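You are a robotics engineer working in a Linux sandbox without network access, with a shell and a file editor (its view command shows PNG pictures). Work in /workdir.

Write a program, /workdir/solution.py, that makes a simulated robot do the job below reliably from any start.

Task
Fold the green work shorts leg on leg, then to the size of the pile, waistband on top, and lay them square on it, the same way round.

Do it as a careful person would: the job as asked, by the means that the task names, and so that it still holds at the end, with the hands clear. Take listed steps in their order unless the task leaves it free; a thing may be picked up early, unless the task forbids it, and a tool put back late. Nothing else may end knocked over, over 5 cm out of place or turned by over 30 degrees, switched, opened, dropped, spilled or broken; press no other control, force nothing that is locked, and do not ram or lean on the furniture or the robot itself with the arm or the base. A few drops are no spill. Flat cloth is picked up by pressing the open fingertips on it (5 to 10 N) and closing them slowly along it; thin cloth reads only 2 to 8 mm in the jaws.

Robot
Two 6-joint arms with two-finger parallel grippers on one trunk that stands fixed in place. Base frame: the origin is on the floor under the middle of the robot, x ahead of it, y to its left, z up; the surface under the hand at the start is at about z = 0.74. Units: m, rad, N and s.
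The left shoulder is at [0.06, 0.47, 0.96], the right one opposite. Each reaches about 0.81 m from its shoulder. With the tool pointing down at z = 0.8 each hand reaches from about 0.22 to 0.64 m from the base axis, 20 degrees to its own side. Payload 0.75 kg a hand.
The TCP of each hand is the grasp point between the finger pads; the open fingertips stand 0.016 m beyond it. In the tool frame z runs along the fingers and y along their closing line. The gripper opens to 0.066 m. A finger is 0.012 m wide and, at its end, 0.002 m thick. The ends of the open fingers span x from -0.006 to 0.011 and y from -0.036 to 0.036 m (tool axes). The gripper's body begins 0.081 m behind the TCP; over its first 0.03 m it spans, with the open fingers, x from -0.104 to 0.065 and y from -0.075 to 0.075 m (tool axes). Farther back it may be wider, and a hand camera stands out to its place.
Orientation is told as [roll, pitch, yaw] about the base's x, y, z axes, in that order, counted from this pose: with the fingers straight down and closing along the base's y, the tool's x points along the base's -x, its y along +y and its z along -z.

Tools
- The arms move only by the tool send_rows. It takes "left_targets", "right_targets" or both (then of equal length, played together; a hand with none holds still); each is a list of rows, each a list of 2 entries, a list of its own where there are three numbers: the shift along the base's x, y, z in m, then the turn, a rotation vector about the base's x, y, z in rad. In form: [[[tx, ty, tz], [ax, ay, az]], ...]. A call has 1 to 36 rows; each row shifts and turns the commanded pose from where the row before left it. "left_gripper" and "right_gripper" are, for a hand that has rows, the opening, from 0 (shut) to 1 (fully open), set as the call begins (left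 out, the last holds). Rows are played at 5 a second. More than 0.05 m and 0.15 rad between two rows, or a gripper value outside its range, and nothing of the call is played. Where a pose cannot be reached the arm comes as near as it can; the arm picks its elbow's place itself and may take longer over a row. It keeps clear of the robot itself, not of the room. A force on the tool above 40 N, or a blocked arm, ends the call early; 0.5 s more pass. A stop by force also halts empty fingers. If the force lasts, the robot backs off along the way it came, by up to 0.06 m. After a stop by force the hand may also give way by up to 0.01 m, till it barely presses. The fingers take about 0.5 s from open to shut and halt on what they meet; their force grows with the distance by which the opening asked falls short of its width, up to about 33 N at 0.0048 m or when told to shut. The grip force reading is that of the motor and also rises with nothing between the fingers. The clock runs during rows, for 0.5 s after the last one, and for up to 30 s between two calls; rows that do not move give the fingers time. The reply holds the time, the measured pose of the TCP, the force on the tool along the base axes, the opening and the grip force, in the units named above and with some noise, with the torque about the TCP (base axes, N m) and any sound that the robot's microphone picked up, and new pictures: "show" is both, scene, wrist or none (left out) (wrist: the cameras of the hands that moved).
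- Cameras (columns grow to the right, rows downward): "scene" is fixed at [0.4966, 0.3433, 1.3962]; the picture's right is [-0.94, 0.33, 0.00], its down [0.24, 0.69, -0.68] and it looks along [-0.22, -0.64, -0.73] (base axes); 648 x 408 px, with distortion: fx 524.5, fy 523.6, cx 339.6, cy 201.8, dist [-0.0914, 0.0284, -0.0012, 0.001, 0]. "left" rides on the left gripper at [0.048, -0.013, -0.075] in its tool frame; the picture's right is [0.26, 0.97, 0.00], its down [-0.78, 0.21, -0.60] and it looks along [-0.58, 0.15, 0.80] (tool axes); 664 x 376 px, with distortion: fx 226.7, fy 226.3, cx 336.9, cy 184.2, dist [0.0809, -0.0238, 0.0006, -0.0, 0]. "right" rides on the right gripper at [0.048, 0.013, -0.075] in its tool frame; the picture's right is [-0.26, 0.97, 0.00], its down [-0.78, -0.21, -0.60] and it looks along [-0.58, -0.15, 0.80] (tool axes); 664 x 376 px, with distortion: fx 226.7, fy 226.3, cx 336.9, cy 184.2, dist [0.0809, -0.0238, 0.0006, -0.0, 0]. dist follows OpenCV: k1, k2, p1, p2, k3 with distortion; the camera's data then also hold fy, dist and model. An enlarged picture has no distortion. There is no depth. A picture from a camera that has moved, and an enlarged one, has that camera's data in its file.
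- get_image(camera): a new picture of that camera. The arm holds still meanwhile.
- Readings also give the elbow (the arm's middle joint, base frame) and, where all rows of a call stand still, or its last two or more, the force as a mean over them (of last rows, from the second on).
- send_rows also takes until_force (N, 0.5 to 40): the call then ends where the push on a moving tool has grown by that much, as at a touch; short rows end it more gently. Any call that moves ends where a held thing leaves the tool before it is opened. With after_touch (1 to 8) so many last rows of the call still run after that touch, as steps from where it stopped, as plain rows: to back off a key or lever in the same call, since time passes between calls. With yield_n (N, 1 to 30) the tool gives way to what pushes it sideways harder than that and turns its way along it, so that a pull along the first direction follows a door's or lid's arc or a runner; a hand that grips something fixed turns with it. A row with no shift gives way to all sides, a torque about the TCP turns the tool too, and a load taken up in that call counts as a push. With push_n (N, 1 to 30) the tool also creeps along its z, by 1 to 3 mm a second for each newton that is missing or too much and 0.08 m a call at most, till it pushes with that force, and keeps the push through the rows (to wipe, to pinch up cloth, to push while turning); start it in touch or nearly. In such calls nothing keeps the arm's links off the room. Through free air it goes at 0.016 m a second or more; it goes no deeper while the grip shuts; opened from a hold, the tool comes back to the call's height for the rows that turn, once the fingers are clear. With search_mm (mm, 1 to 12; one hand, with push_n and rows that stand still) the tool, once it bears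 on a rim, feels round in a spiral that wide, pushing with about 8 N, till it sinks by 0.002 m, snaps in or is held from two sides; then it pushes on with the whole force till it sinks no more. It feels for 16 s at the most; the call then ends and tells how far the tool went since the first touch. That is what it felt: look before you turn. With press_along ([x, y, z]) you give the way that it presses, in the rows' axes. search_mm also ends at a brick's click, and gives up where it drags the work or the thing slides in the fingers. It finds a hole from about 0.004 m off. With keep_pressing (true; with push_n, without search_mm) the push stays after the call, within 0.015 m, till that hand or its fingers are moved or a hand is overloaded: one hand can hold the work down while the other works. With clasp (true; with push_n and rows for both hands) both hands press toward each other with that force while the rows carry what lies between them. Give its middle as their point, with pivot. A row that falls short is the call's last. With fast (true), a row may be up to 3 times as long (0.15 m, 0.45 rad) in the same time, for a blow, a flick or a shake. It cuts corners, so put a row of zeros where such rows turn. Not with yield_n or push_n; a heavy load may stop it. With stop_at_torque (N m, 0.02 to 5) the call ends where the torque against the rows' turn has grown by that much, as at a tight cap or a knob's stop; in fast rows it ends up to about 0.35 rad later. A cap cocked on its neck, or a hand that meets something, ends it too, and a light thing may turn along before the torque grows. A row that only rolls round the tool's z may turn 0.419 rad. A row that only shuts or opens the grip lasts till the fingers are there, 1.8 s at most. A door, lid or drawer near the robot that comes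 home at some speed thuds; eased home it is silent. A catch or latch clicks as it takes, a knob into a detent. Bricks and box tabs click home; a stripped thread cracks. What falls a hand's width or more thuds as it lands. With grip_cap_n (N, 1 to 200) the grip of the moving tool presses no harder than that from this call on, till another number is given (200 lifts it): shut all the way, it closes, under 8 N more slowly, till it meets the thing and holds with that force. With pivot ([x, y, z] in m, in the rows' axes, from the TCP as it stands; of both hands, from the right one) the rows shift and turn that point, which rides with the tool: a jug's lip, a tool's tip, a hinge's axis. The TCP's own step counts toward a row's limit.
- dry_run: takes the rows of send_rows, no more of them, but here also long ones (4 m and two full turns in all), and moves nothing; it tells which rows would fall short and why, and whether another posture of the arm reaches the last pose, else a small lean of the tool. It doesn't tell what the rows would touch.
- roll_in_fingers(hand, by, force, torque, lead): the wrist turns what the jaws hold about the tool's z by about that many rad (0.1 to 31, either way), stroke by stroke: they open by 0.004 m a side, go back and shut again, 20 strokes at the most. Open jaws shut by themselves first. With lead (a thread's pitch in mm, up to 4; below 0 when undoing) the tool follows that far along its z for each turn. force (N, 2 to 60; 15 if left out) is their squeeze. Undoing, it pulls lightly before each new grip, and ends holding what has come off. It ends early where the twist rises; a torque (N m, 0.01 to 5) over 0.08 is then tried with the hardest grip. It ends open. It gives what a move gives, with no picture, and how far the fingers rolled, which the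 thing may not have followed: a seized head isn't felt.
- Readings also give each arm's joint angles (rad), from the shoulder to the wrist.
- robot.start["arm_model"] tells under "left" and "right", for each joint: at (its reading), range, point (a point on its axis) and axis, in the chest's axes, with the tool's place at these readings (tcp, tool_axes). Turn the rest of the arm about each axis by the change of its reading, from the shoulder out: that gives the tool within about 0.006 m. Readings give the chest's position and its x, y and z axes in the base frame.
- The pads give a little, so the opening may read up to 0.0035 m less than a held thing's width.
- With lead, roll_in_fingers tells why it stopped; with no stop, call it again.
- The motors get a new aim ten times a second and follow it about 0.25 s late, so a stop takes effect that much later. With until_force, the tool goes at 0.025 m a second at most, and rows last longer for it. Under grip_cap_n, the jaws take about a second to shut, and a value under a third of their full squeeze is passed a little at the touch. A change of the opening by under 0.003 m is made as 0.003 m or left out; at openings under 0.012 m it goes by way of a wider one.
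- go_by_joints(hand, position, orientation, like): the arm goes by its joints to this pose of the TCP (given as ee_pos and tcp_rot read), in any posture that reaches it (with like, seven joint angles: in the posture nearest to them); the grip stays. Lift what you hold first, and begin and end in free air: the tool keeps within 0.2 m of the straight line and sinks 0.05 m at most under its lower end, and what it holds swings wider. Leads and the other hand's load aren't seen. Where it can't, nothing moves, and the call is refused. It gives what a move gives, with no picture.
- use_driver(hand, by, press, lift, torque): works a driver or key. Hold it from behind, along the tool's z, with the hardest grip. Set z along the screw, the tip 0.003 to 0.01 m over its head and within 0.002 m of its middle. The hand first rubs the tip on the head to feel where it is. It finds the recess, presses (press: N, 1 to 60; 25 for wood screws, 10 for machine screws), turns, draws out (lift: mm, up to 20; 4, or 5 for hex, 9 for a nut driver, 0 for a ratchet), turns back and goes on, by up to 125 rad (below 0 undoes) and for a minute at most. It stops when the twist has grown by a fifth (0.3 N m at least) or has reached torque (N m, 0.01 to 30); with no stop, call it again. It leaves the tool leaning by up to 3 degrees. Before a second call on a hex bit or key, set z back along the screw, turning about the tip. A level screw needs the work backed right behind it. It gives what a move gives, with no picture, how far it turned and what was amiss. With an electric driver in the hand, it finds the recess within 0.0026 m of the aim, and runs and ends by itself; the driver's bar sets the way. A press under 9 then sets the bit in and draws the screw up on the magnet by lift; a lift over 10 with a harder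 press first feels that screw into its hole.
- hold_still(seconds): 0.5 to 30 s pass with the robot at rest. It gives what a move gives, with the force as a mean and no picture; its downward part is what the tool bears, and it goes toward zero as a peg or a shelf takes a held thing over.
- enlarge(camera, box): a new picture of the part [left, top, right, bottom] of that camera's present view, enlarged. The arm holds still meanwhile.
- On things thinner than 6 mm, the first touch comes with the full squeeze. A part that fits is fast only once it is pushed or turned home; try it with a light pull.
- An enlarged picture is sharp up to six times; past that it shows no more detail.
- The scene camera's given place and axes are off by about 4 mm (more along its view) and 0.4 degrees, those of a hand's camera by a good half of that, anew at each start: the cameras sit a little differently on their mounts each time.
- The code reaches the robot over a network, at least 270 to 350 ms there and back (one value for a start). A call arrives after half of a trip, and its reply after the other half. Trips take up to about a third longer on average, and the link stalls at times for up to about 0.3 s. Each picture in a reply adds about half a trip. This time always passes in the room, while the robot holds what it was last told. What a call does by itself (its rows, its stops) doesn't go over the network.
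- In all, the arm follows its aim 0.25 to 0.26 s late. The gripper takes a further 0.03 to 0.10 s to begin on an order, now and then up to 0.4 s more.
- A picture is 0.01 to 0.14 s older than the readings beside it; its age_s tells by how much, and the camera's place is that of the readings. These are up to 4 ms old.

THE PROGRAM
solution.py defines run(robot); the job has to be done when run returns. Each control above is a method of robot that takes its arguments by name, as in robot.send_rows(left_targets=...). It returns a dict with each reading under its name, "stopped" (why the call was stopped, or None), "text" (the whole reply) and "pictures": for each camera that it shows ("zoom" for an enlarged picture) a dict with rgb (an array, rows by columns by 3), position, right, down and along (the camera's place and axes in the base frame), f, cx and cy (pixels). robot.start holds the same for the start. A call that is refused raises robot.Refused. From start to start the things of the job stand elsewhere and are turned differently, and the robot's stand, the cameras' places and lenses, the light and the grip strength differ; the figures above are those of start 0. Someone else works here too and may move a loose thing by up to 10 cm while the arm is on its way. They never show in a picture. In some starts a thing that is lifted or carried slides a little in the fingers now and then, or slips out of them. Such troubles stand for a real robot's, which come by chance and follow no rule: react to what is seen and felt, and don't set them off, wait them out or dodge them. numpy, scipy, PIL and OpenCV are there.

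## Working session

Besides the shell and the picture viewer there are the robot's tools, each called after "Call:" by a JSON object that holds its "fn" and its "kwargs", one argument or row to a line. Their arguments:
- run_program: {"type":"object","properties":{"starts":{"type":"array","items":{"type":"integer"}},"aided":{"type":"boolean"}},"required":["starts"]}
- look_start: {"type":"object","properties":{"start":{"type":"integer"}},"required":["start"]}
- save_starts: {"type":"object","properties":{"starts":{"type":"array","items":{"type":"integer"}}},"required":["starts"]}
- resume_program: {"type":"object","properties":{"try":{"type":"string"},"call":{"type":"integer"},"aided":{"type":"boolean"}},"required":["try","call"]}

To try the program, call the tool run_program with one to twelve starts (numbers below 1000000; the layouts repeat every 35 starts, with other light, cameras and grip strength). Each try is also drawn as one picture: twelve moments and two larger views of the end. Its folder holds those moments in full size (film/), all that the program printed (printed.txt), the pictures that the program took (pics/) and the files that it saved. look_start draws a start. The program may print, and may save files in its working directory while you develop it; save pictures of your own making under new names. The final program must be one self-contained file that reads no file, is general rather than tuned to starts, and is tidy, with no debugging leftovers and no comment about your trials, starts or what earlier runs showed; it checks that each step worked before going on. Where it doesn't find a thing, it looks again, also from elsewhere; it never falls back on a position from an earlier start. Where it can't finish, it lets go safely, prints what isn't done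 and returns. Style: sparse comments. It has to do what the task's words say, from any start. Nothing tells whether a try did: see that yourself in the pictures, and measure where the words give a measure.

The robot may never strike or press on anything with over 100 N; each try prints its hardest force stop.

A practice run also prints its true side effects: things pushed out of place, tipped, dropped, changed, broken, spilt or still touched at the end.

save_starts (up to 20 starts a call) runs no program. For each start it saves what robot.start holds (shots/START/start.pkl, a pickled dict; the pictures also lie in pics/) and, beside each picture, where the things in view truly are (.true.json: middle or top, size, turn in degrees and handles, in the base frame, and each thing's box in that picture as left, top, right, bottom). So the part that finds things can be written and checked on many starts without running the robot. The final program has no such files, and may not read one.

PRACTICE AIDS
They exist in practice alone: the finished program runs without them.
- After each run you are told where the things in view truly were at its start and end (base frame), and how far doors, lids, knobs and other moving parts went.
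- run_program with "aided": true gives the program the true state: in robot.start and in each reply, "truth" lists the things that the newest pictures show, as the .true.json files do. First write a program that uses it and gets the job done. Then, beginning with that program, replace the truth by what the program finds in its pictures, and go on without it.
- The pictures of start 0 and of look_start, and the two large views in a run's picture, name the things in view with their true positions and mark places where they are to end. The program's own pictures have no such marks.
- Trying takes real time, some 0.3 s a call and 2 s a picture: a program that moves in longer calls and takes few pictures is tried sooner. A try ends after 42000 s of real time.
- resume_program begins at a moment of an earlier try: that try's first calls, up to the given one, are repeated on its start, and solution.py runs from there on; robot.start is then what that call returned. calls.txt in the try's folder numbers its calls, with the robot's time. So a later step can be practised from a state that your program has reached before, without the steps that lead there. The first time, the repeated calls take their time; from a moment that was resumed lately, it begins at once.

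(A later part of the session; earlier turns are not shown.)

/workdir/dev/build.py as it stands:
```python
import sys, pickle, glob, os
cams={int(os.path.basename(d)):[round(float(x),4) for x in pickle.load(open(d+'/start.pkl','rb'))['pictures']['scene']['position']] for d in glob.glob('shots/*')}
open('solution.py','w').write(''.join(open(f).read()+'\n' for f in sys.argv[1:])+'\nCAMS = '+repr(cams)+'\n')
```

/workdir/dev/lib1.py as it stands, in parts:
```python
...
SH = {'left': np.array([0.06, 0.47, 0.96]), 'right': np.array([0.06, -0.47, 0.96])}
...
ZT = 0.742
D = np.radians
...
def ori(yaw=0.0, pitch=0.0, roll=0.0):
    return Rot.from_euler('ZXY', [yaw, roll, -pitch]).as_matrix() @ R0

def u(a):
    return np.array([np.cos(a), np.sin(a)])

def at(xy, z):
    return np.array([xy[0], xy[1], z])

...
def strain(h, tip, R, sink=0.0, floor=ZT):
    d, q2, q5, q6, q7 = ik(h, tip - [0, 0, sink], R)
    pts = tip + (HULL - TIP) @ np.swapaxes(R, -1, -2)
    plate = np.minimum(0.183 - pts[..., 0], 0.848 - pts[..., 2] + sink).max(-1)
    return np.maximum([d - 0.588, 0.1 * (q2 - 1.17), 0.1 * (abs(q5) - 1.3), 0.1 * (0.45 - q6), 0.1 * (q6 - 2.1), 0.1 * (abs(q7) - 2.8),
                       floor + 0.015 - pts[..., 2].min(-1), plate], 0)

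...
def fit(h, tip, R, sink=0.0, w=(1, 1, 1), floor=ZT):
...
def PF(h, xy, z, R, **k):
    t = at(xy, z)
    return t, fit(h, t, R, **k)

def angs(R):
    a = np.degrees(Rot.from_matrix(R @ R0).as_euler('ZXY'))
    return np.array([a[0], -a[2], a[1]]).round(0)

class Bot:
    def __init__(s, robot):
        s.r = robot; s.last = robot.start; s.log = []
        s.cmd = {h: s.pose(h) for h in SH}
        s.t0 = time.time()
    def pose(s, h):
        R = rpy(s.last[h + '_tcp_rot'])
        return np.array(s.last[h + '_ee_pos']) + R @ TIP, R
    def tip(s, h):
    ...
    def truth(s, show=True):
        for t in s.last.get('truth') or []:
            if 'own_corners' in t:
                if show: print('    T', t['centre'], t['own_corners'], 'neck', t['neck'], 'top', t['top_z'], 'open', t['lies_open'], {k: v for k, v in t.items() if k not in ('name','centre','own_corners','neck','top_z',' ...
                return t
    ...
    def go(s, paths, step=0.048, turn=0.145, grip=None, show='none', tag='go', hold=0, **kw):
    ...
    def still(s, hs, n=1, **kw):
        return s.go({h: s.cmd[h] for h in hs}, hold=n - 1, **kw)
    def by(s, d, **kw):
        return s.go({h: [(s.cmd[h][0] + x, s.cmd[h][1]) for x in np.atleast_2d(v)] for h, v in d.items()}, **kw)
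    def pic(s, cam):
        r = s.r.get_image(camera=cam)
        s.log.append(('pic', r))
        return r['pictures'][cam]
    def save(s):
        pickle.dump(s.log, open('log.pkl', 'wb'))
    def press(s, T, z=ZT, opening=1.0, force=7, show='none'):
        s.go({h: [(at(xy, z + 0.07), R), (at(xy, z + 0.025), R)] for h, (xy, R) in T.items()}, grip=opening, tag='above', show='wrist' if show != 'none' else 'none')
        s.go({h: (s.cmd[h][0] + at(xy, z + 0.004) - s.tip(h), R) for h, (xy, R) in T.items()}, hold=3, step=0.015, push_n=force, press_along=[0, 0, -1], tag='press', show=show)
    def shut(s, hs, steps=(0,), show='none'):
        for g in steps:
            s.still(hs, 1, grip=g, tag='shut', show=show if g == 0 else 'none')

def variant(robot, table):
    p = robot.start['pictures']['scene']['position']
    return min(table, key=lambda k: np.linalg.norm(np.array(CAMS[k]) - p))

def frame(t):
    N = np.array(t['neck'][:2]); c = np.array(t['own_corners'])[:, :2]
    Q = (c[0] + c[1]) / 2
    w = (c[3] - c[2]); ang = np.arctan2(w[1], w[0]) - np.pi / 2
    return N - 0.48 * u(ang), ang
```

View /workdir/dev/o.png

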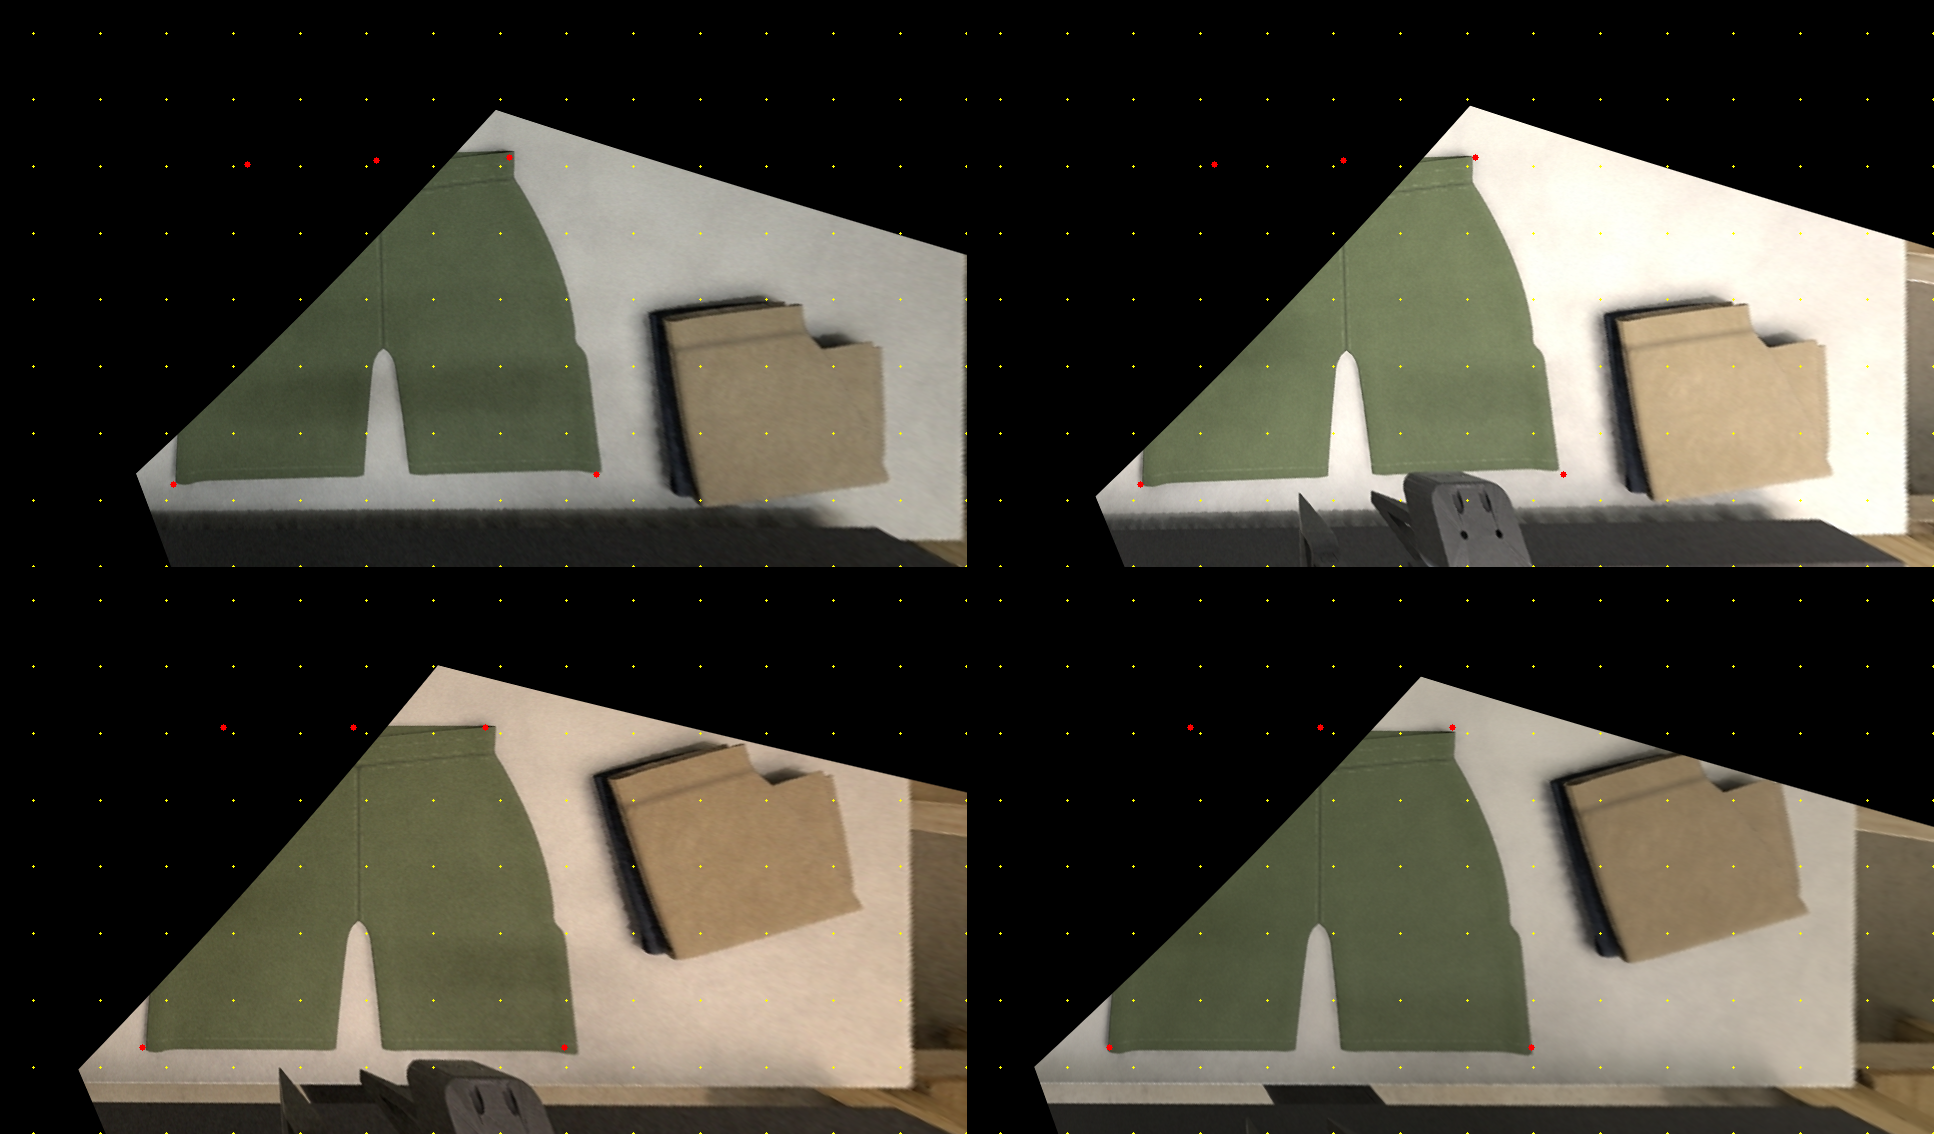

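```bash
cd /workdir && python3 - <<'E'
import pickle
d=pickle.load(open('shots/1/start.pkl','rb'))
for j in d['arm_model']['left']['joints'] if 'joints' in d['arm_model']['left'] else d['arm_model']['left']: print(j)
E
cat > dev/e5.py <<'E'
def loc(Q, ang, s, l):
    return Q + s * u(ang) + l * u(ang + np.pi / 2)

def half(s):
    return np.interp(s, [0, 0.17, 0.19, 0.25, 0.3, 0.35, 0.4, 0.44, 0.48], [0.317, 0.297, 0.285, 0.28, 0.266, 0.247, 0.222, 0.197, 0.197])

def stroke(Q0, a0, Q1, a1, n=9):
    C0, C1 = loc(Q0, a0, 0.23, 0), loc(Q1, a1, 0.23, 0)
    pts = np.array([(s, l) for s in np.arange(0.08, 0.43, 0.02) for l in np.arange(-0.26, 0.27, 0.02) if abs(l) < half(s) - 0.05 and (s > 0.24 or abs(l) > 0.08)])
    ks = np.linspace(0, 1, n)
    tr = np.array([C0 + (C1 - C0) * k + (pts[:, :1] - 0.23) * u(a0 + (a1 - a0) * k) + pts[:, 1:] * u(a0 + (a1 - a0) * k + np.pi / 2) for k in ks])
    pen = {}
    for h in SH:
        r = np.linalg.norm(tr - SH[h][:2], axis=2)
        pen[h] = 5 * np.maximum(r.max(0) - 0.62, 0) + 10 * np.maximum(0.26 - tr[..., 0].min(0), 0) + 10 * np.maximum(0.3 - r.min(0), 0)
    sep = np.linalg.norm(pts[:, None] - pts[None], axis=2)
    mid = np.linalg.norm((pts[:, None] + pts[None]) / 2 - [0.23, 0], axis=2)
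    cross = (tr[:, :, None, 1] - tr[:, None, :, 1]).min(0)
    cost = pen['left'][:, None] + pen['right'][None] - np.minimum(sep, 0.34) + 0.7 * mid + 5 * np.maximum(0.24 - sep, 0) + 5 * np.maximum(0.1 - cross, 0)
    i, j = np.unravel_index(cost.argmin(), cost.shape)
    return {h: [PF(h, tr[m, q], ZT, ori((a1 - a0) * (k - 0.5)), sink=0.025) for m, k in enumerate(ks)] for h, q in (('left', i), ('right', j))}, (pts[i], pts[j], cost.min())

def slide(b, Q1, a1):
    Q, ang = frame(b.truth(False))
    P, info = stroke(Q, ang, Q1, a1); print('stroke', info)
    b.press({h: (P[h][0][0][:2], P[h][0][1]) for h in P}, opening=0, force=2)
    b.go({h: [(at(p, b.cmd[h][0][2]), R) for p, R in P[h][1:]] for h in P}, push_n=2, press_along=[0, 0, -1], tag='slide', step=0.035, turn=0.14)
    b.by({h: [0, 0, 0.09] for h in P}, tag='up', show='scene')
    Q, ang = frame(b.truth(False)); print('frame', Q, np.degrees(ang))
    return Q, ang

def away(b):
    b.go({h: [(b.cmd[h][0] - 0.03 * b.cmd[h][1][:, 2], b.cmd[h][1]), (b.cmd[h][0] + [0, 0, 0.12], b.cmd[h][1])] for h in SH}, tag='off')
    b.go({'left': PF('left', (0.36, 0.42), 1.05, ori(-0.6, -0.3)), 'right': PF('right', (0.36, -0.3), 1.05, ori(0.6, -0.3))}, grip=1, show='both', tag='away')

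def page(b, sg):
    a1 = sg * D(100)
    Q1 = np.array([0.535, -0.08 if sg > 0 else 0.35])
    Q, ang = slide(b, Q1, a1)
    hh, hw = ('right', 'left') if sg > 0 else ('left', 'right')
    c = np.array(b.truth(False)['own_corners'])[:, :2]
    ch, cw = (c[0], c[3]) if sg > 0 else (c[1], c[2])
    f = -sg * u(ang + np.pi / 2)
    G = {hh: ch + 0.03 * u(ang) + 0.024 * f, hw: cw - 0.025 * u(ang) + 0.02 * f}
    yaw = {h: ang for h in SH}
    R = {h: fit(h, at(G[h], ZT), ori(yaw[h]), 0.02, w=(4, 1, 1)) for h in SH}
    b.press({h: (G[h], R[h]) for h in SH}, opening=0.8, force=5, show='both')
    b.shut(SH, show='wrist')
    if min(b.last[h + '_width'] for h in SH) < 0.001: return
    A = {hh: 0.27, hw: 0.15}
    dy = np.array([0, -0.08 if sg > 0 else -0.02])
    top = {hh: (G[hh] + dy, 0.29), hw: (G[hw] + dy - 0.06 * f, 0.2)}
    def taut(p):
        L = np.linalg.norm(G[hh] - G[hw]) - 0.004
        M, d = (p[hh] + p[hw]) / 2, p[hh] - p[hw]
        d = d / np.linalg.norm(d)
        return {hh: M + d * L / 2, hw: M - d * L / 2}
    def path(ps):
        ps = [taut(p) for p in ps]
        return {h: [(p[h], fit(h, p[h], ori(yaw[h]))) for p in ps] for h in SH}
    b.go(path([{h: at(G[h] + (top[h][0] - G[h]) * k, ZT + top[h][1] * k) for h in SH} for k in np.linspace(0, 1, 9)[1:]]), show='both', tag='lift', step=0.04)
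    c = np.array(b.truth(False)['own_corners'])[:, :2]
    fh, fw = (c[1], c[2]) if sg > 0 else (c[0], c[3])
    ang = np.arctan2(*(fw - fh)[::-1]) - sg * np.arctan2(0.12, 0.476)
    print('ang', np.degrees(ang))
    f = -sg * u(ang + np.pi / 2)
    E = {hh: fh + 0.03 * u(ang) - 0.05 * f, hw: fw - 0.025 * u(ang) - 0.046 * f}
    S = {h: b.cmd[h][0] for h in SH}
    M = {h: at(E[h] - A[h] * f, ZT + A[h] + 0.0) for h in SH}
    yaw = {h: ang for h in SH}
    ps = [{h: S[h] + (M[h] - S[h]) * k for h in SH} for k in (0.5, 1)]
    ps += [{h: at(E[h] - A[h] * (1 - k) * f, ZT + 0.018 + (A[h] - 0.018) * (1 - k**1.5)) for h in SH} for k in np.linspace(0, 1, 9)[1:]]
    P = path(ps)
    b.go({h: P[h][:6] for h in SH}, show='both', tag='turn', step=0.045)
    b.go({h: P[h][6:] for h in SH}, show='both', tag='lay', step=0.045)
    b.still(SH, 1, grip=0.6, tag='open')
    away(b)

def spine(b, sh, tilt):
    Q, ang = frame(b.truth(False))
    Q, ang = slide(b, np.array([0.2, 0.0]), D(25))
    W0, H0 = loc(Q, ang, 0.435, 0), loc(Q, ang, sh, 0)
    RW = fit('left', at(W0, ZT), ori(ang), 0.025, w=(6, 1, 1.5)); RH = fit('right', at(H0, ZT), ori(ang), 0.025, w=(6, 1, 1.5))
    print(W0, angs(RW), H0, angs(RH))
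    L = np.linalg.norm(W0 - H0) - 0.003
    ge = D(67); We = np.array([0.28, -0.08]) + 0.395 * u(ge); He = We - L * u(ge); n = u(ge + np.pi / 2)
    def pair(W, H, zw, zh, keep, roll):
        W, H = at(W, zw), at(H, zh)
        M, d = (W + H) / 2, (W - H) / np.linalg.norm(W - H)
        Rg = ori(np.arctan2(d[1], d[0]), np.arcsin(d[2]), roll)
        out = []
        for h, p, R in (('left', M + d * L / 2, RW), ('right', M - d * L / 2, RH)):
            rel = Rot.from_matrix(ori(ang).T @ R).as_rotvec() * keep
            out.append((p, fit(h, p, Rg @ Rot.from_rotvec(rel).as_matrix())))
        return out
    Ws, Hs = We - 0.25 * n, He - 0.27 * n
    zw, zh = 0.25 + tilt, 0.28
    up = [pair(W0 + (Ws - W0) * k**1.5, H0 + (Hs - H0) * k**1.5, ZT + zw * min(1, 1.15 * k), ZT + zh * min(1, 1.15 * k), 1 - k, 0) for k in np.linspace(0, 1, 12)[1:]]
    dn = [pair(Ws + (We - Ws) * k, Hs + (He - Hs) * k, ZT + 0.012 + (zw - 0.012) * (1 - k**1.15), ZT + 0.012 + (zh - 0.012) * (1 - k**1.15), 0, -D(20) * k) for k in np.linspace(0, 1, 11)[1:]]
    b.press({'left': (W0, RW), 'right': (H0, RH)}, show='both', force=6)
    b.shut(SH, show='wrist')
    if min(b.last[h + '_width'] for h in SH) < 0.001: return
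    P = lambda seq: {'left': [p[0] for p in seq], 'right': [p[1] for p in seq]}
    b.go(P(up[:5]), show='both', tag='lift')
    b.go(P(up[5:]), show='both', tag='lift')
    b.go(P(dn[:5]), show='both', tag='lay')
    b.go(P(dn[5:]), show='both', tag='lay')
    b.still(SH, 1, grip=0.5, tag='open')
    away(b)

def run(robot):
    b = Bot(robot)
    v = variant(robot, [1, 316, 246, 106])
    try:
        if v == 316: page(b, 1)
        if v == 246: page(b, -1)
        if v == 1: spine(b, 0.215, 0)
        if v == 106: spine(b, 0.16, 0)
    finally:
        b.save()
E
cat > dev/fake.py <<'E'
import sys, pickle, json, glob, numpy as np
from scipy.spatial.transform import Rotation as Rot
class Fake:
    def __init__(s, g, start):
        s.g=g
        s.start=pickle.load(open(f'shots/{start}/start.pkl','rb'))
        s.start['truth']=json.load(open(glob.glob(f'shots/{start}/pics/*scene.true.json')[0]))['things']
        s.st=dict(s.start); s.t=0
    def send_rows(s, **k):
        g=s.g; st=dict(s.st)
        P={}
        for h in ('left','right'):
            p=np.array(st[h+'_ee_pos']); R=g['rpy'](st[h+'_tcp_rot']); P[h]=[]
            for d,r in k.get(h+'_targets',[]):
                assert np.linalg.norm(d)<=0.05 and np.linalg.norm(r)<=0.15,(d,r)
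                p=p+d; R=Rot.from_rotvec(r).as_matrix()@R; P[h].append(p)
                e=g['strain'](h,p+R@g['TIP'],R)
                if e.max()>0.004: print('   !!',h,p,g['angs'](R),e)
            if not P[h]: P[h]=[p]
            st[h+'_ee_pos']=p.tolist(); st[h+'_tcp_rot']=Rot.from_matrix(R@g['R0']).as_euler('xyz').tolist()
            if h+'_gripper' in k: st[h+'_width']=max(0.004,0.066*k[h+'_gripper'])
        n=max(len(P[h]) for h in P)
        dm=min(np.linalg.norm(P['left'][min(i,len(P['left'])-1)]-P['right'][min(i,len(P['right'])-1)]) for i in range(n))
        if dm<0.22: print('   !! hands',dm)
        s.t+=0.2*n+0.9; st['t']=round(s.t,1); st['stopped']=None; st['text']=''
        s.st=st; return st
E
cat > /tmp/t3.py <<'E'
import sys; sys.path.insert(0,'dev')
from fake import Fake
g={}; exec(open('solution.py').read(),g)
g['Bot'].save=lambda s:None
old=g['slide']
def slide(b,Q1,a1):
    old(b,Q1,a1); loc=g['loc']
    t=dict(b.r.st['truth'][0]); t['neck']=list(loc(Q1,a1,.48,0))+[0]; t['own_corners']=[list(loc(Q1,a1,*p))+[0] for p in ((0,.317),(0,-.317),(.476,-.197),(.476,.197))]
    b.r.st['truth']=[t]; b.last['truth']=[t]; return Q1,a1
g['slide']=slide
for s in [316,246,1,106]:
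    print('=====',s); g['run'](Fake(g,s))
E
python3 dev/build.py dev/lib1.py dev/e5.py && python3 /tmp/t3.py | grep -v '^    T' | cut -c1-110
```

```text
at
range
point
axis
slides
tcp
tool_axes
===== 316
stroke (array([0.34, 0.2 ]), array([0.08, 0.1 ]), np.float64(0.18082518813755794))
   !! hands 0.21199781184153818
[1 above] t=2.7 wall=0 
    left [0.565  0.2814 0.767 ] [-49.  -0.   0.] err [0. 0. 0.] F [0.3, -0.6, -0.3] w 0.004 0.1
    right [0.3076 0.1748 0.767 ] [-53. -16.  29.] err [0. 0. 0.] F [-0.3, -0.5, 0.1] w 0.004 0.1
     ['']
[2 press] t=4.6 wall=0 
    left [0.565  0.2814 0.746 ] [-49.  -0.   0.] err [0. 0. 0.] F [0.3, -0.6, -0.3] w 0.004 0.1
    right [0.3076 0.1748 0.746 ] [-53. -16.  29.] err [0. 0. 0.] F [-0.3, -0.5, 0.1] w 0.004 0.1
     ['']
[3 slide] t=8.9 wall=0 
    left [0.279  0.2201 0.746 ] [49. -0.  0.] err [ 0.  0. 10.] F [0.3, -0.6, -0.3] w 0.004 0.1
    right [ 0.4226 -0.0186  0.746 ] [49. -0.  0.] err [-0.  0. 10.] F [-0.3, -0.5, 0.1] w 0.004 0.1
     ['']
[4 up] t=10.2 wall=0 
    left [0.279  0.2201 0.836 ] [49. -0.  0.] err [ 0.  0. 10.] F [0.3, -0.6, -0.3] w 0.004 0.1
    right [ 0.4226 -0.0186  0.836 ] [49. -0.  0.] err [ 0. -0. 10.] F [-0.3, -0.5, 0.1] w 0.004 0.1
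     ['']
frame [0.2302 0.0728] 1.457593350732764
[5 above] t=12.7 wall=0 
    left [0.2824 0.3334 0.777 ] [100.   6.   0.] err [ 0.  0. 10.] F [0.3, -0.6, -0.3] w 0.05280000000000001 0
    right [ 0.2412 -0.1013  0.777 ] [102.  22.   8.] err [ 0. -0. 10.] F [-0.3, -0.5, 0.1] w 0.052800000000000
     ['']
[6 press] t=14.8 wall=0 
    left [0.2824 0.3334 0.746 ] [100.   6.   0.] err [ 0.  0. 10.] F [0.3, -0.6, -0.3] w 0.05280000000000001 0
    right [ 0.2412 -0.1013  0.746 ] [102.  22.   8.] err [ 0. -0. 10.] F [-0.3, -0.5, 0.1] w 0.052800000000000
     ['']
[7 shut] t=15.9 wall=0 
    left [0.2824 0.3334 0.746 ] [100.   6.   0.] err [ 0.  0. 10.] F [0.3, -0.6, -0.3] w 0.004 0.1
    right [ 0.2412 -0.1013  0.746 ] [102.  22.   8.] err [ 0.  0. 10.] F [-0.3, -0.5, 0.1] w 0.004 0.1
     ['']
[8 lift] t=18.8 wall=0 
    left [0.2233 0.2423 0.9522] [100.  -0.   0.] err [ 0.  0. 10.] F [0.3, -0.6, -0.3] w 0.004 0.1
    right [ 0.2412 -0.1806  1.0418] [100.  -0.   0.] err [ 0.  0. 10.] F [-0.3, -0.5, 0.1] w 0.004 0.1
     ['']
ang 100.0
   !! right [ 0.5207 -0.051   1.0363] [ 97.  15. -22.] [0.0042 0.     0.     0.     0.     0.     0.     0.   
[9 turn] t=22.3 wall=0 
    left [0.5314 0.3778 0.8552] [100.  -0.   0.] err [ 0.  0. 10.] F [0.3, -0.6, -0.3] w 0.004 0.1
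    right [ 0.6599 -0.028   0.933 ] [ 88.  29. -44.] err [ 0.  0. 10.] F [-0.3, -0.5, 0.1] w 0.004 0.1
     ['']
   !! right [ 0.6936 -0.0298  0.8921] [ 74.  57. -46.] [0.0067 0.     0.     0.0071 0.     0.     0.     0.   
   !! right [ 0.7037 -0.0262  0.8794] [ 76.  49. -50.] [0.0154 0.0107 0.     0.0054 0.     0.     0.     0.   
   !! right [ 0.714  -0.0225  0.8666] [ 79.  41. -53.] [0.0264 0.0208 0.     0.     0.     0.     0.     0.   
   !! right [ 0.7305 -0.0189  0.8456] [ 80.  39. -53.] [0.0448 0.0234 0.     0.     0.     0.     0.     0.   
   !! right [ 0.7471 -0.0154  0.8246] [ 82.  36. -52.] [0.0636 0.0259 0.     0.     0.     0.     0.     0.   
   !! right [ 0.7638 -0.0114  0.8025] [ 85.  33. -49.] [0.0868 0.0275 0.     0.     0.     0.     0.     0.   
   !! right [ 0.7805 -0.0073  0.7804] [ 87.  29. -47.] [0.1109 0.029  0.     0.     0.     0.     0.     0.   
[10 lay] t=25.4 wall=0 
    left [0.6062 0.3886 0.77  ] [100.  -0.   0.] err [ 0.  0. 10.] F [0.3, -0.6, -0.3] w 0.004 0.1
    right [ 0.7919 -0.0023  0.77  ] [ 87.  29. -47.] err [ 0.  0. 10.] F [-0.3, -0.5, 0.1] w 0.004 0.1
     ['']
   !! right [ 0.7805 -0.0073  0.7804] [ 87.  29. -47.] [0.1109 0.029  0.     0.     0.     0.     0.     0.   
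[11 open] t=26.5 wall=0 
    left [0.6062 0.3886 0.77  ] [100.  -0.   0.] err [ 0.  0. 10.] F [0.3, -0.6, -0.3] w 0.0396 0.1
    right [ 0.7919 -0.0023  0.77  ] [ 87.  29. -47.] err [ 0.  0. 10.] F [-0.3, -0.5, 0.1] w 0.0396 0.1
     ['']
   !! right [ 0.7607 -0.021   0.7983] [ 87.  29. -47.] [0.0855 0.0266 0.     0.     0.     0.     0.     0.   
   !! right [ 0.7673 -0.0164  0.8323] [ 87.  29. -47.] [0.0923 0.0216 0.     0.     0.     0.     0.     0.   
   !! right [ 0.7739 -0.0119  0.8664] [ 87.  29. -47.] [0.1007 0.0166 0.     0.     0.     0.     0.     0.   
   !! right [ 0.7805 -0.0073  0.9004] [ 87.  29. -47.] [0.1108 0.0118 0.     0.     0.     0.     0.     0.   
[12 off] t=28.2 wall=0 
    left [0.6062 0.3886 0.89  ] [100.  -0.   0.] err [ 0.  0. 10.] F [0.3, -0.6, -0.3] w 0.0396 0.1
    right [ 0.7919 -0.0023  0.89  ] [ 87.  29. -47.] err [ 0.  0. 10.] F [-0.3, -0.5, 0.1] w 0.0396 0.1
     ['']
   !! right [ 0.7555 -0.0239  0.9112] [ 85.  27. -43.] [0.091  0.0084 0.     0.     0.     0.     0.     0.   
   !! right [ 0.7306 -0.0405  0.922 ] [ 82.  25. -40.] [0.0733 0.005  0.     0.     0.     0.     0.     0.   
   !! right [ 0.7058 -0.0571  0.9327] [ 79.  23. -36.] [0.0574 0.0015 0.     0.     0.     0.     0.     0.   
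   !! right [ 0.6812 -0.0737  0.9433] [ 77.  21. -33.] [0.0433 0.     0.     0.     0.     0.     0.     0.   
   !! right [ 0.6566 -0.0904  0.9539] [ 74.  19. -29.] [0.0308 0.     0.     0.     0.     0.     0.     0.   
   !! right [ 0.6321 -0.1071  0.9644] [ 71.  16. -26.] [0.0196 0.     0.     0.     0.     0.     0.     0.   
   !! right [ 0.6077 -0.1239  0.9749] [ 68.  14. -23.] [0.0096 0.     0.     0.     0.     0.     0.     0.   
[13 away] t=32.5 wall=0 
    left [0.36 0.42 1.06] [-34. -17.   0.] err [ 0.  0. 10.] F [0.3, -0.6, -0.3] w 0.066 0.1
    right [ 0.36 -0.3   1.06] [ 34. -17.   0.] err [-0.  0. 10.] F [-0.3, -0.5, 0.1] w 0.066 0.1
     ['']
===== 246
stroke (array([0.12, 0.1 ]), array([ 0.32, -0.18]), np.float64(-0.31113826062067634))
[1 above] t=2.5 wall=0 
    left [0.3476 0.1758 0.767 ] [51. -0.  0.] err [0. 0. 0.] F [-0.4, 0.0, -0.3] w 0.004 0.0
    right [ 0.5546 -0.099   0.767 ] [51.  9. -2.] err [0. 0. 0.] F [-0.2, 0.6, 1.1] w 0.004 0.1
     ['']
[2 press] t=4.4 wall=0 
    left [0.3476 0.1758 0.746 ] [51. -0.  0.] err [0. 0. 0.] F [-0.4, 0.0, -0.3] w 0.004 0.0
    right [ 0.5546 -0.099   0.746 ] [51.  9. -2.] err [0. 0. 0.] F [-0.2, 0.6, 1.1] w 0.004 0.1
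     ['']
[3 slide] t=8.5 wall=0 
    left [0.6126 0.2145 0.746 ] [-51.   6.   3.] err [ 0.  0. 10.] F [-0.4, 0.0, -0.3] w 0.004 0.0
    right [0.3022 0.0661 0.746 ] [-51.  -0.   0.] err [ 0.  0. 10.] F [-0.2, 0.6, 1.1] w 0.004 0.1
     ['']
   !! left [0.6125 0.2133 0.8522] [-51.   6.   3.] [0.0046 0.     0.     0.     0.     0.     0.     0.    ]
   !! right [0.3037 0.0641 0.852 ] [-51.  -0.   0.] [0.0051 0.     0.     0.     0.     0.     0.     0.    ]
[4 up] t=9.8 wall=0 
    left [0.6126 0.2145 0.836 ] [-51.   6.   3.] err [ 0.  0. 10.] F [-0.4, 0.0, -0.3] w 0.004 0.0
    right [0.3022 0.0661 0.836 ] [-51.  -0.   0.] err [ 0.  0. 10.] F [-0.2, 0.6, 1.1] w 0.004 0.1
     ['']
frame [0.2302 0.0728] 1.461310090881233
[5 above] t=12.7 wall=0 
    left [0.2412 0.3713 0.777 ] [-102.   22.   -8.] err [-0.  0. 10.] F [-0.4, 0.0, -0.3] w 0.0528000000000000
    right [ 0.2824 -0.0634  0.777 ] [-100.   -1.   -0.] err [ 0. -0. 10.] F [-0.2, 0.6, 1.1] w 0.0528000000000
     ['']
[6 press] t=14.8 wall=0 
    left [0.2412 0.3713 0.746 ] [-102.   22.   -8.] err [-0.  0. 10.] F [-0.4, 0.0, -0.3] w 0.0528000000000000
    right [ 0.2824 -0.0634  0.746 ] [-100.   -1.   -0.] err [ 0. -0. 10.] F [-0.2, 0.6, 1.1] w 0.0528000000000
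     ['']
[7 shut] t=15.9 wall=0 
    left [0.2412 0.3713 0.746 ] [-102.   22.   -8.] err [ 0.  0. 10.] F [-0.4, 0.0, -0.3] w 0.004 0.0
    right [ 0.2824 -0.0634  0.746 ] [-100.   -1.   -0.] err [ 0.  0. 10.] F [-0.2, 0.6, 1.1] w 0.004 0.1
     ['']
[8 lift] t=18.8 wall=0 
    left [0.2412 0.3506 1.0418] [-100.   -0.   -0.] err [ 0.  0. 10.] F [-0.4, 0.0, -0.3] w 0.004 0.0
    right [ 0.2233 -0.0723  0.9522] [-100.   -4.   -8.] err [ 0.  0. 10.] F [-0.2, 0.6, 1.1] w 0.004 0.1
     ['']
ang -100.0
   !! left [0.5913 0.3062 1.0062] [-100.    0.    5.] [0.004 0.    0.    0.    0.    0.    0.    0.   ]
[9 turn] t=22.3 wall=0 
    left [0.6599 0.298  0.933 ] [-100.    3.   16.] err [ 0.  0. 10.] F [-0.4, 0.0, -0.3] w 0.004 0.0
    right [ 0.5314 -0.1078  0.8552] [-100.   -2.    3.] err [ 0. -0. 10.] F [-0.2, 0.6, 1.1] w 0.004 0.1
     ['']
   !! left [0.7796 0.2725 0.7805] [-99.   3.  49.] [0.009  0.0116 0.     0.     0.     0.     0.     0.    ]
[10 lay] t=24.8 wall=0 
    left [0.7919 0.2723 0.77  ] [-99.   3.  49.] err [ 0.  0. 10.] F [-0.4, 0.0, -0.3] w 0.004 0.0
    right [ 0.6062 -0.1186  0.77  ] [-101.  -11.   11.] err [ 0. -0. 10.] F [-0.2, 0.6, 1.1] w 0.004 0.1
     ['']
   !! left [0.7796 0.2725 0.7805] [-99.   3.  49.] [0.009  0.0116 0.     0.     0.     0.     0.     0.    ]
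[11 open] t=25.9 wall=0 
    left [0.7919 0.2723 0.77  ] [-99.   3.  49.] err [ 0.  0. 10.] F [-0.4, 0.0, -0.3] w 0.0396 0.0
    right [ 0.6062 -0.1186  0.77  ] [-101.  -11.   11.] err [ 0. -0. 10.] F [-0.2, 0.6, 1.1] w 0.0396 0.1
     ['']
   !! left [0.7574 0.2775 0.8001] [-99.   3.  49.] [0.     0.     0.     0.0122 0.     0.     0.     0.    ]
   !! left [0.7796 0.2725 0.9005] [-99.   3.  49.] [0.0112 0.     0.     0.     0.     0.     0.     0.    ]
   !! right [ 0.5999 -0.1251  0.8745] [-101.  -11.   11.] [0.0067 0.     0.     0.     0.     0.     0.     0.
   !! right [ 0.6022 -0.1235  0.9049] [-101.  -11.   11.] [0.0156 0.     0.     0.     0.     0.     0.     0.
[12 off] t=27.6 wall=0 
    left [0.7919 0.2723 0.89  ] [-99.   3.  49.] err [ 0.  0. 10.] F [-0.4, 0.0, -0.3] w 0.0396 0.0
    right [ 0.6062 -0.1186  0.89  ] [-101.  -11.   11.] err [ 0. -0. 10.] F [-0.2, 0.6, 1.1] w 0.0396 0.1
     ['']
   !! right [ 0.5886 -0.1345  0.915 ] [-93. -11.  11.] [0.0054 0.     0.     0.     0.     0.     0.     0.   
[13 away] t=31.9 wall=0 
    left [0.36 0.42 1.06] [-34. -17.   0.] err [-0.  0. 10.] F [-0.4, 0.0, -0.3] w 0.066 0.0
    right [ 0.36 -0.3   1.06] [ 34. -17.   0.] err [ 0.  0. 10.] F [-0.2, 0.6, 1.1] w 0.066 0.1
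     ['']
===== 1
stroke (array([0.2 , 0.18]), array([ 0.26, -0.18]), np.float64(-0.3399999999999999))
[1 above] t=2.3 wall=0 
    left [0.4255 0.2578 0.767 ] [-12.  -0.   0.] err [0. 0. 0.] F [0.2, -0.7, -0.3] w 0.004 0.1
    right [ 0.4946 -0.1005  0.767 ] [-12.  -0.   0.] err [0. 0. 0.] F [0.0, -0.6, 0.4] w 0.004 0.0
     ['']
[2 press] t=4.2 wall=0 
    left [0.4255 0.2578 0.746 ] [-12.  -0.   0.] err [0. 0. 0.] F [0.2, -0.7, -0.3] w 0.004 0.1
    right [ 0.4946 -0.1005  0.746 ] [-12.  -0.   0.] err [0. 0. 0.] F [0.0, -0.6, 0.4] w 0.004 0.0
     ['']
[3 slide] t=6.7 wall=0 
    left [0.3052 0.2477 0.746 ] [12. -0.  0.] err [ 0.  0. 10.] F [0.2, -0.7, -0.3] w 0.004 0.1
    right [ 0.5117 -0.0533  0.746 ] [12.  7.  4.] err [ 0.  0. 10.] F [0.0, -0.6, 0.4] w 0.004 0.0
     ['']
   !! right [ 0.5124 -0.0542  0.8522] [12.  7.  4.] [0.0043 0.     0.     0.     0.     0.     0.     0.    ]
[4 up] t=8.0 wall=0 
    left [0.3052 0.2477 0.836 ] [12. -0.  0.] err [ 0.  0. 10.] F [0.2, -0.7, -0.3] w 0.004 0.1
    right [ 0.5117 -0.0533  0.836 ] [12.  7.  4.] err [ 0.  0. 10.] F [0.0, -0.6, 0.4] w 0.004 0.0
     ['']
frame [0.2302 0.0728] 1.457593350732764
[0.5942 0.1838] [25. 10. -0.] [0.3949 0.0909] [25. 25.  1.]
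   !! hands 0.17702492874404188
[5 above] t=10.5 wall=0 
    left [0.5942 0.1838 0.777 ] [25. 10. -0.] err [ 0.  0. 10.] F [0.2, -0.7, -0.3] w 0.066 0.1
    right [0.3949 0.0909 0.777 ] [25. 25.  1.] err [ 0.  0. 10.] F [0.0, -0.6, 0.4] w 0.066 0.0
     ['']
[6 press] t=12.6 wall=0 
    left [0.5942 0.1838 0.746 ] [25. 10. -0.] err [ 0.  0. 10.] F [0.2, -0.7, -0.3] w 0.066 0.1
    right [0.3949 0.0909 0.746 ] [25. 25.  1.] err [ 0.  0. 10.] F [0.0, -0.6, 0.4] w 0.066 0.0
     ['']
[7 shut] t=13.7 wall=0 
    left [0.5942 0.1838 0.746 ] [25. 10. -0.] err [ 0.  0. 10.] F [0.2, -0.7, -0.3] w 0.004 0.1
    right [0.3949 0.0909 0.746 ] [25. 25.  1.] err [ 0.  0. 10.] F [0.0, -0.6, 0.4] w 0.004 0.0
     ['']
[8 lift] t=15.6 wall=0 
    left [0.6206 0.1884 0.8822] [ 38.   7. -13.] err [ 0.  0. 10.] F [0.2, -0.7, -0.3] w 0.004 0.1
    right [0.4523 0.0525 0.8988] [40. 22.  3.] err [ 0.  0. 10.] F [0.0, -0.6, 0.4] w 0.004 0.0
     ['']
[9 lift] t=18.3 wall=0 
    left [0.664  0.1845 1.0022] [ 78. -14. -32.] err [ 0.  0. 10.] F [0.2, -0.7, -0.3] w 0.004 0.1
    right [ 0.5985 -0.0202  1.0318] [ 65.  39. -27.] err [ 0.  0. 10.] F [0.0, -0.6, 0.4] w 0.004 0.0
     ['']
[10 lay] t=20.4 wall=0 
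    left [0.5493 0.2344 0.8948] [ 70.  -4. -10.] err [ 0.  0. 10.] F [0.2, -0.7, -0.3] w 0.004 0.1
    right [0.474  0.0315 0.9112] [ 69.  18. -17.] err [ 0.  0. 10.] F [0.0, -0.6, 0.4] w 0.004 0.0
     ['']
   !! hands 0.2195832271378206
[11 lay] t=22.3 wall=0 
    left [0.4343 0.2836 0.764 ] [ 67.   1. -12.] err [ 0. -0. 10.] F [0.2, -0.7, -0.3] w 0.004 0.1
    right [0.3496 0.0838 0.764 ] [ 67.  10. -20.] err [ 0.  0. 10.] F [0.0, -0.6, 0.4] w 0.004 0.0
     ['']
   !! hands 0.2195832271378206
[12 open] t=23.4 wall=0 
    left [0.4343 0.2836 0.764 ] [ 67.   1. -12.] err [ 0. -0. 10.] F [0.2, -0.7, -0.3] w 0.033 0.1
    right [0.3496 0.0838 0.764 ] [ 67.  10. -20.] err [ 0.  0. 10.] F [0.0, -0.6, 0.4] w 0.033 0.0
     ['']
   !! right [0.3444 0.0857 0.8992] [ 67.  10. -20.] [0.013 0.    0.    0.    0.    0.    0.    0.   ]
   !! hands 0.2195832271378206
[13 off] t=24.9 wall=0 
    left [0.4343 0.2836 0.884 ] [ 67.   1. -12.] err [ 0. -0. 10.] F [0.2, -0.7, -0.3] w 0.033 0.1
    right [0.3496 0.0838 0.884 ] [ 67.  10. -20.] err [ 0.  0. 10.] F [0.0, -0.6, 0.4] w 0.033 0.0
     ['']
[14 away] t=28.4 wall=0 
    left [0.36 0.42 1.06] [-34. -17.   0.] err [ 0. -0. 10.] F [0.2, -0.7, -0.3] w 0.066 0.1
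    right [ 0.36 -0.3   1.06] [ 34. -17.   0.] err [ 0.  0. 10.] F [0.0, -0.6, 0.4] w 0.066 0.0
     ['']
===== 106
stroke (array([0.2 , 0.18]), array([ 0.26, -0.18]), np.float64(-0.3399999999999999))
[1 above] t=2.5 wall=0 
    left [0.4255 0.2578 0.767 ] [-12.  -0.   0.] err [0. 0. 0.] F [0.8, 0.0, 0.4] w 0.004 0.0
    right [ 0.4946 -0.1005  0.767 ] [-12.  -0.   0.] err [0. 0. 0.] F [0.2, -0.5, 1.0] w 0.004 0.1
     ['']
[2 press] t=4.4 wall=0 
    left [0.4255 0.2578 0.746 ] [-12.  -0.   0.] err [0. 0. 0.] F [0.8, 0.0, 0.4] w 0.004 0.0
    right [ 0.4946 -0.1005  0.746 ] [-12.  -0.   0.] err [0. 0. 0.] F [0.2, -0.5, 1.0] w 0.004 0.1
     ['']
[3 slide] t=6.9 wall=0 
    left [0.3052 0.2477 0.746 ] [12. -0.  0.] err [ 0.  0. 10.] F [0.8, 0.0, 0.4] w 0.004 0.0
    right [ 0.5117 -0.0533  0.746 ] [12.  7.  4.] err [ 0.  0. 10.] F [0.2, -0.5, 1.0] w 0.004 0.1
     ['']
   !! right [ 0.5124 -0.0542  0.8522] [12.  7.  4.] [0.0043 0.     0.     0.     0.     0.     0.     0.    ]
[4 up] t=8.2 wall=0 
    left [0.3052 0.2477 0.836 ] [12. -0.  0.] err [ 0.  0. 10.] F [0.8, 0.0, 0.4] w 0.004 0.0
    right [ 0.5117 -0.0533  0.836 ] [12.  7.  4.] err [ 0.  0. 10.] F [0.2, -0.5, 1.0] w 0.004 0.1
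     ['']
frame [0.2302 0.0728] 1.457593350732764
[0.5942 0.1838] [25. 10. -0.] [0.345  0.0676] [25.  8.  0.]
   !! hands 0.20350749769289206
[5 above] t=10.7 wall=0 
    left [0.5942 0.1838 0.777 ] [25. 10. -0.] err [ 0.  0. 10.] F [0.8, 0.0, 0.4] w 0.066 0.0
    right [0.345  0.0676 0.777 ] [25.  8.  0.] err [ 0.  0. 10.] F [0.2, -0.5, 1.0] w 0.066 0.1
     ['']
[6 press] t=12.8 wall=0 
    left [0.5942 0.1838 0.746 ] [25. 10. -0.] err [ 0.  0. 10.] F [0.8, 0.0, 0.4] w 0.066 0.0
    right [0.345  0.0676 0.746 ] [25.  8.  0.] err [ 0.  0. 10.] F [0.2, -0.5, 1.0] w 0.066 0.1
     ['']
[7 shut] t=13.9 wall=0 
    left [0.5942 0.1838 0.746 ] [25. 10. -0.] err [ 0.  0. 10.] F [0.8, 0.0, 0.4] w 0.004 0.0
    right [0.345  0.0676 0.746 ] [25.  8.  0.] err [ 0.  0. 10.] F [0.2, -0.5, 1.0] w 0.004 0.1
     ['']
[8 lift] t=15.8 wall=0 
    left [0.6219 0.1894 0.8822] [ 38.   7. -13.] err [ 0.  0. 10.] F [0.8, 0.0, 0.4] w 0.004 0.0
    right [0.4098 0.0198 0.8988] [39.  9.  2.] err [ 0.  0. 10.] F [0.2, -0.5, 1.0] w 0.004 0.1
     ['']
   !! right [ 0.5089 -0.0442  1.0317] [58. 24. -8.] [0.0042 0.     0.     0.     0.     0.     0.     0.    ]
   !! right [ 0.5391 -0.06    1.0474] [ 63.  27. -12.] [0.0043 0.     0.     0.     0.     0.     0.     0.   
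   !! right [ 0.5545 -0.0668  1.0469] [ 65.  27. -17.] [0.0044 0.     0.     0.     0.     0.     0.     0.   
   !! right [ 0.57   -0.0737  1.0462] [ 67.  27. -21.] [0.0042 0.     0.     0.     0.     0.     0.     0.   
[9 lift] t=18.3 wall=0 
    left [0.6641 0.1848 1.0021] [ 76. -12. -32.] err [ 0.  0. 10.] F [0.8, 0.0, 0.4] w 0.004 0.0
    right [ 0.577  -0.0712  1.0319] [ 67.  27. -21.] err [ 0.  0. 10.] F [0.2, -0.5, 1.0] w 0.004 0.1
     ['']
   !! right [ 0.5458 -0.0622  1.0278] [ 68.  22. -19.] [0.004 0.    0.    0.    0.    0.    0.    0.   ]
[10 lay] t=20.4 wall=0 
    left [0.5493 0.2344 0.8948] [ 69.  -3. -10.] err [ 0.  0. 10.] F [0.8, 0.0, 0.4] w 0.004 0.0
    right [ 0.4524 -0.0192  0.9112] [ 69.   5. -13.] err [ 0. -0. 10.] F [0.2, -0.5, 1.0] w 0.004 0.1
     ['']
[11 lay] t=22.3 wall=0 
    left [0.4343 0.2836 0.764 ] [ 67.   1. -12.] err [ 0.  0. 10.] F [0.8, 0.0, 0.4] w 0.004 0.0
    right [0.3281 0.0332 0.764 ] [ 67.  -0. -20.] err [ 0.  0. 10.] F [0.2, -0.5, 1.0] w 0.004 0.1
     ['']
[12 open] t=23.4 wall=0 
    left [0.4343 0.2836 0.764 ] [ 67.   1. -12.] err [ 0.  0. 10.] F [0.8, 0.0, 0.4] w 0.033 0.0
    right [0.3281 0.0332 0.764 ] [ 67.  -0. -20.] err [ 0.  0. 10.] F [0.2, -0.5, 1.0] w 0.033 0.1
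     ['']
[13 off] t=24.9 wall=0 
    left [0.4343 0.2836 0.884 ] [ 67.   1. -12.] err [ 0.  0. 10.] F [0.8, 0.0, 0.4] w 0.033 0.0
    right [0.3281 0.0332 0.884 ] [ 67.  -0. -20.] err [ 0.  0. 10.] F [0.2, -0.5, 1.0] w 0.033 0.1
     ['']
[14 away] t=28.4 wall=0 
    left [0.36 0.42 1.06] [-34. -17.   0.] err [ 0.  0. 10.] F [0.8, 0.0, 0.4] w 0.066 0.0
    right [ 0.36 -0.3   1.06] [ 34. -17.   0.] err [-0.  0. 10.] F [0.2, -0.5, 1.0] w 0.066 0.1
     ['']
```

```bash
cd /workdir && python3 - <<'E'
s=open('dev/lib1.py').read()
s=s.replace("0.848 - pts[..., 2] + sink)","0.845 - pts[..., 2])")
s=s.replace("""    def pic(s, cam):""","""    def rise(s, hs, dz, **kw):
        return s.go({h: PF(h, s.cmd[h][0], s.cmd[h][0][2] + dz, s.cmd[h][1]) for h in hs}, tag='up', **kw)
    def pic(s, cam):""")
s=s.replace("[(at(xy, z + 0.07), R), (at(xy, z + 0.025), R)]","[PF(h, xy, z + 0.07, R), (at(xy, z + 0.025), R)]")
# quiet printing: full text goes to a file, the reply stays short
s=s.replace("class Bot:","""_print = print
def print(*a):
    _print(*a, file=open('out.txt', 'a'))

class Bot:""")
open('dev/lib1.py','w').write(s)
s=open('dev/e5.py').read()
s=s.replace("b.by({h: [0, 0, 0.09] for h in P}, tag='up', show='scene')","b.rise(P, 0.09, show='scene')")
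s=s.replace("(b.cmd[h][0] + [0, 0, 0.12], b.cmd[h][1])]","PF(h, b.cmd[h][0], b.cmd[h][0][2] + 0.12, b.cmd[h][1])]")
s=s.replace("""    Q1 = np.array([0.535, -0.08 if sg > 0 else 0.35])
""","""    Q1 = np.array([0.545, -0.08 if sg > 0 else 0.35])
    if sg > 0: slide(b, np.array([0.48, 0.13]) - 0.23 * u(D(50)), D(50))
""")
open('dev/e5.py','w').write(s)
E
python3 dev/build.py dev/lib1.py dev/e5.py && rm -f out.txt && python3 /tmp/t3.py | cut -c1-110 | awk 'NR<=14 || /=====/' ; grep -E "stroke" out.txt;  grep -A2 "press" out.txt | cut -c1-60 | head -24; rm out.txt
```

```text
===== 316
   !! right [ 0.5302 -0.0511  1.036 ] [ 97.  15. -24.] [0.0042 0.     0.     0.     0.     0.     0.     0.   
   !! right [ 0.6758 -0.0335  0.924 ] [ 79.  48. -46.] [0.     0.     0.     0.0059 0.     0.     0.     0.   
   !! right [ 0.6844 -0.0333  0.9142] [ 75.  57. -45.] [0.     0.     0.     0.0067 0.     0.     0.     0.   
   !! right [ 0.693  -0.033   0.9041] [ 71.  65. -44.] [0.0043 0.     0.     0.0023 0.     0.     0.     0.   
   !! right [ 0.7032 -0.0296  0.8918] [ 73.  57. -47.] [0.0123 0.006  0.     0.0068 0.     0.     0.     0.   
   !! right [ 0.7135 -0.026   0.8793] [ 76.  49. -51.] [0.0224 0.02   0.     0.     0.     0.     0.     0.   
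   !! right [ 0.7239 -0.0223  0.8666] [ 79.  40. -54.] [0.0347 0.0208 0.     0.     0.     0.     0.     0.   
   !! right [ 0.7405 -0.0188  0.8456] [ 81.  38. -53.] [0.053  0.0234 0.     0.     0.     0.     0.     0.   
   !! right [ 0.757  -0.0153  0.8246] [ 82.  36. -52.] [0.0719 0.0259 0.     0.     0.     0.     0.     0.   
   !! right [ 0.7737 -0.0113  0.8025] [ 85.  32. -50.] [0.095  0.0274 0.     0.     0.     0.     0.     0.   
   !! right [ 0.7905 -0.0073  0.7804] [ 87.  29. -47.] [0.119  0.0289 0.     0.     0.     0.     0.     0.   
   !! right [ 0.7905 -0.0073  0.7804] [ 87.  29. -47.] [0.119  0.0289 0.     0.     0.     0.     0.     0.   
   !! right [ 0.7705 -0.0208  0.7982] [ 87.  29. -47.] [0.0937 0.0266 0.     0.     0.     0.     0.     0.   
===== 246
===== 1
===== 106
stroke (array([0.36, 0.12]), array([ 0.1 , -0.12]), np.float64(-0.3399999999999999))
stroke (array([ 0.38, -0.06]), array([0.08, 0.1 ]), np.float64(-0.3204039218260545))
stroke (array([0.12, 0.1 ]), array([ 0.32, -0.18]), np.float64(-0.31113826062067634))
stroke (array([0.2 , 0.18]), array([ 0.26, -0.18]), np.float64(-0.3399999999999999))
stroke (array([0.2 , 0.18]), array([ 0.26, -0.18]), np.float64(-0.3399999999999999))
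[2 press] t=4.6 wall=0 
    left [0.587  0.2019 0.746 ] [-24.   2.  -0.] err [0. 0. 
    right [ 0.3332 -0.0446  0.746 ] [-24.  -0.   0.] err [0.
--
[6 press] t=13.0 wall=0 
    left [0.6224 0.2063 0.746 ] [-25.  10.   0.] err [ 0.  0
    right [0.307  0.0794 0.746 ] [-25.  -0.   4.] err [ 0.  
--
[10 press] t=22.0 wall=0 
    left [0.2924 0.3334 0.746 ] [100.   5.   0.] err [ 0.  0
    right [ 0.2512 -0.1013  0.746 ] [100.   8.   1.] err [ 0
--
[2 press] t=4.4 wall=0 
    left [0.3476 0.1758 0.746 ] [51. -0.  0.] err [0. 0. 0.]
    right [ 0.5546 -0.099   0.746 ] [51.  9. -2.] err [0. 0.
--
[6 press] t=14.8 wall=0 
    left [0.2512 0.3713 0.746 ] [-100.   23.   -1.] err [ 0.
    right [ 0.2924 -0.0634  0.746 ] [-100.   -0.    0.] err 
--
[2 press] t=4.2 wall=0 
    left [0.4255 0.2578 0.746 ] [-12.  -0.   0.] err [0. 0. 
    right [ 0.4946 -0.1005  0.746 ] [-12.  -0.   0.] err [0.
--
```

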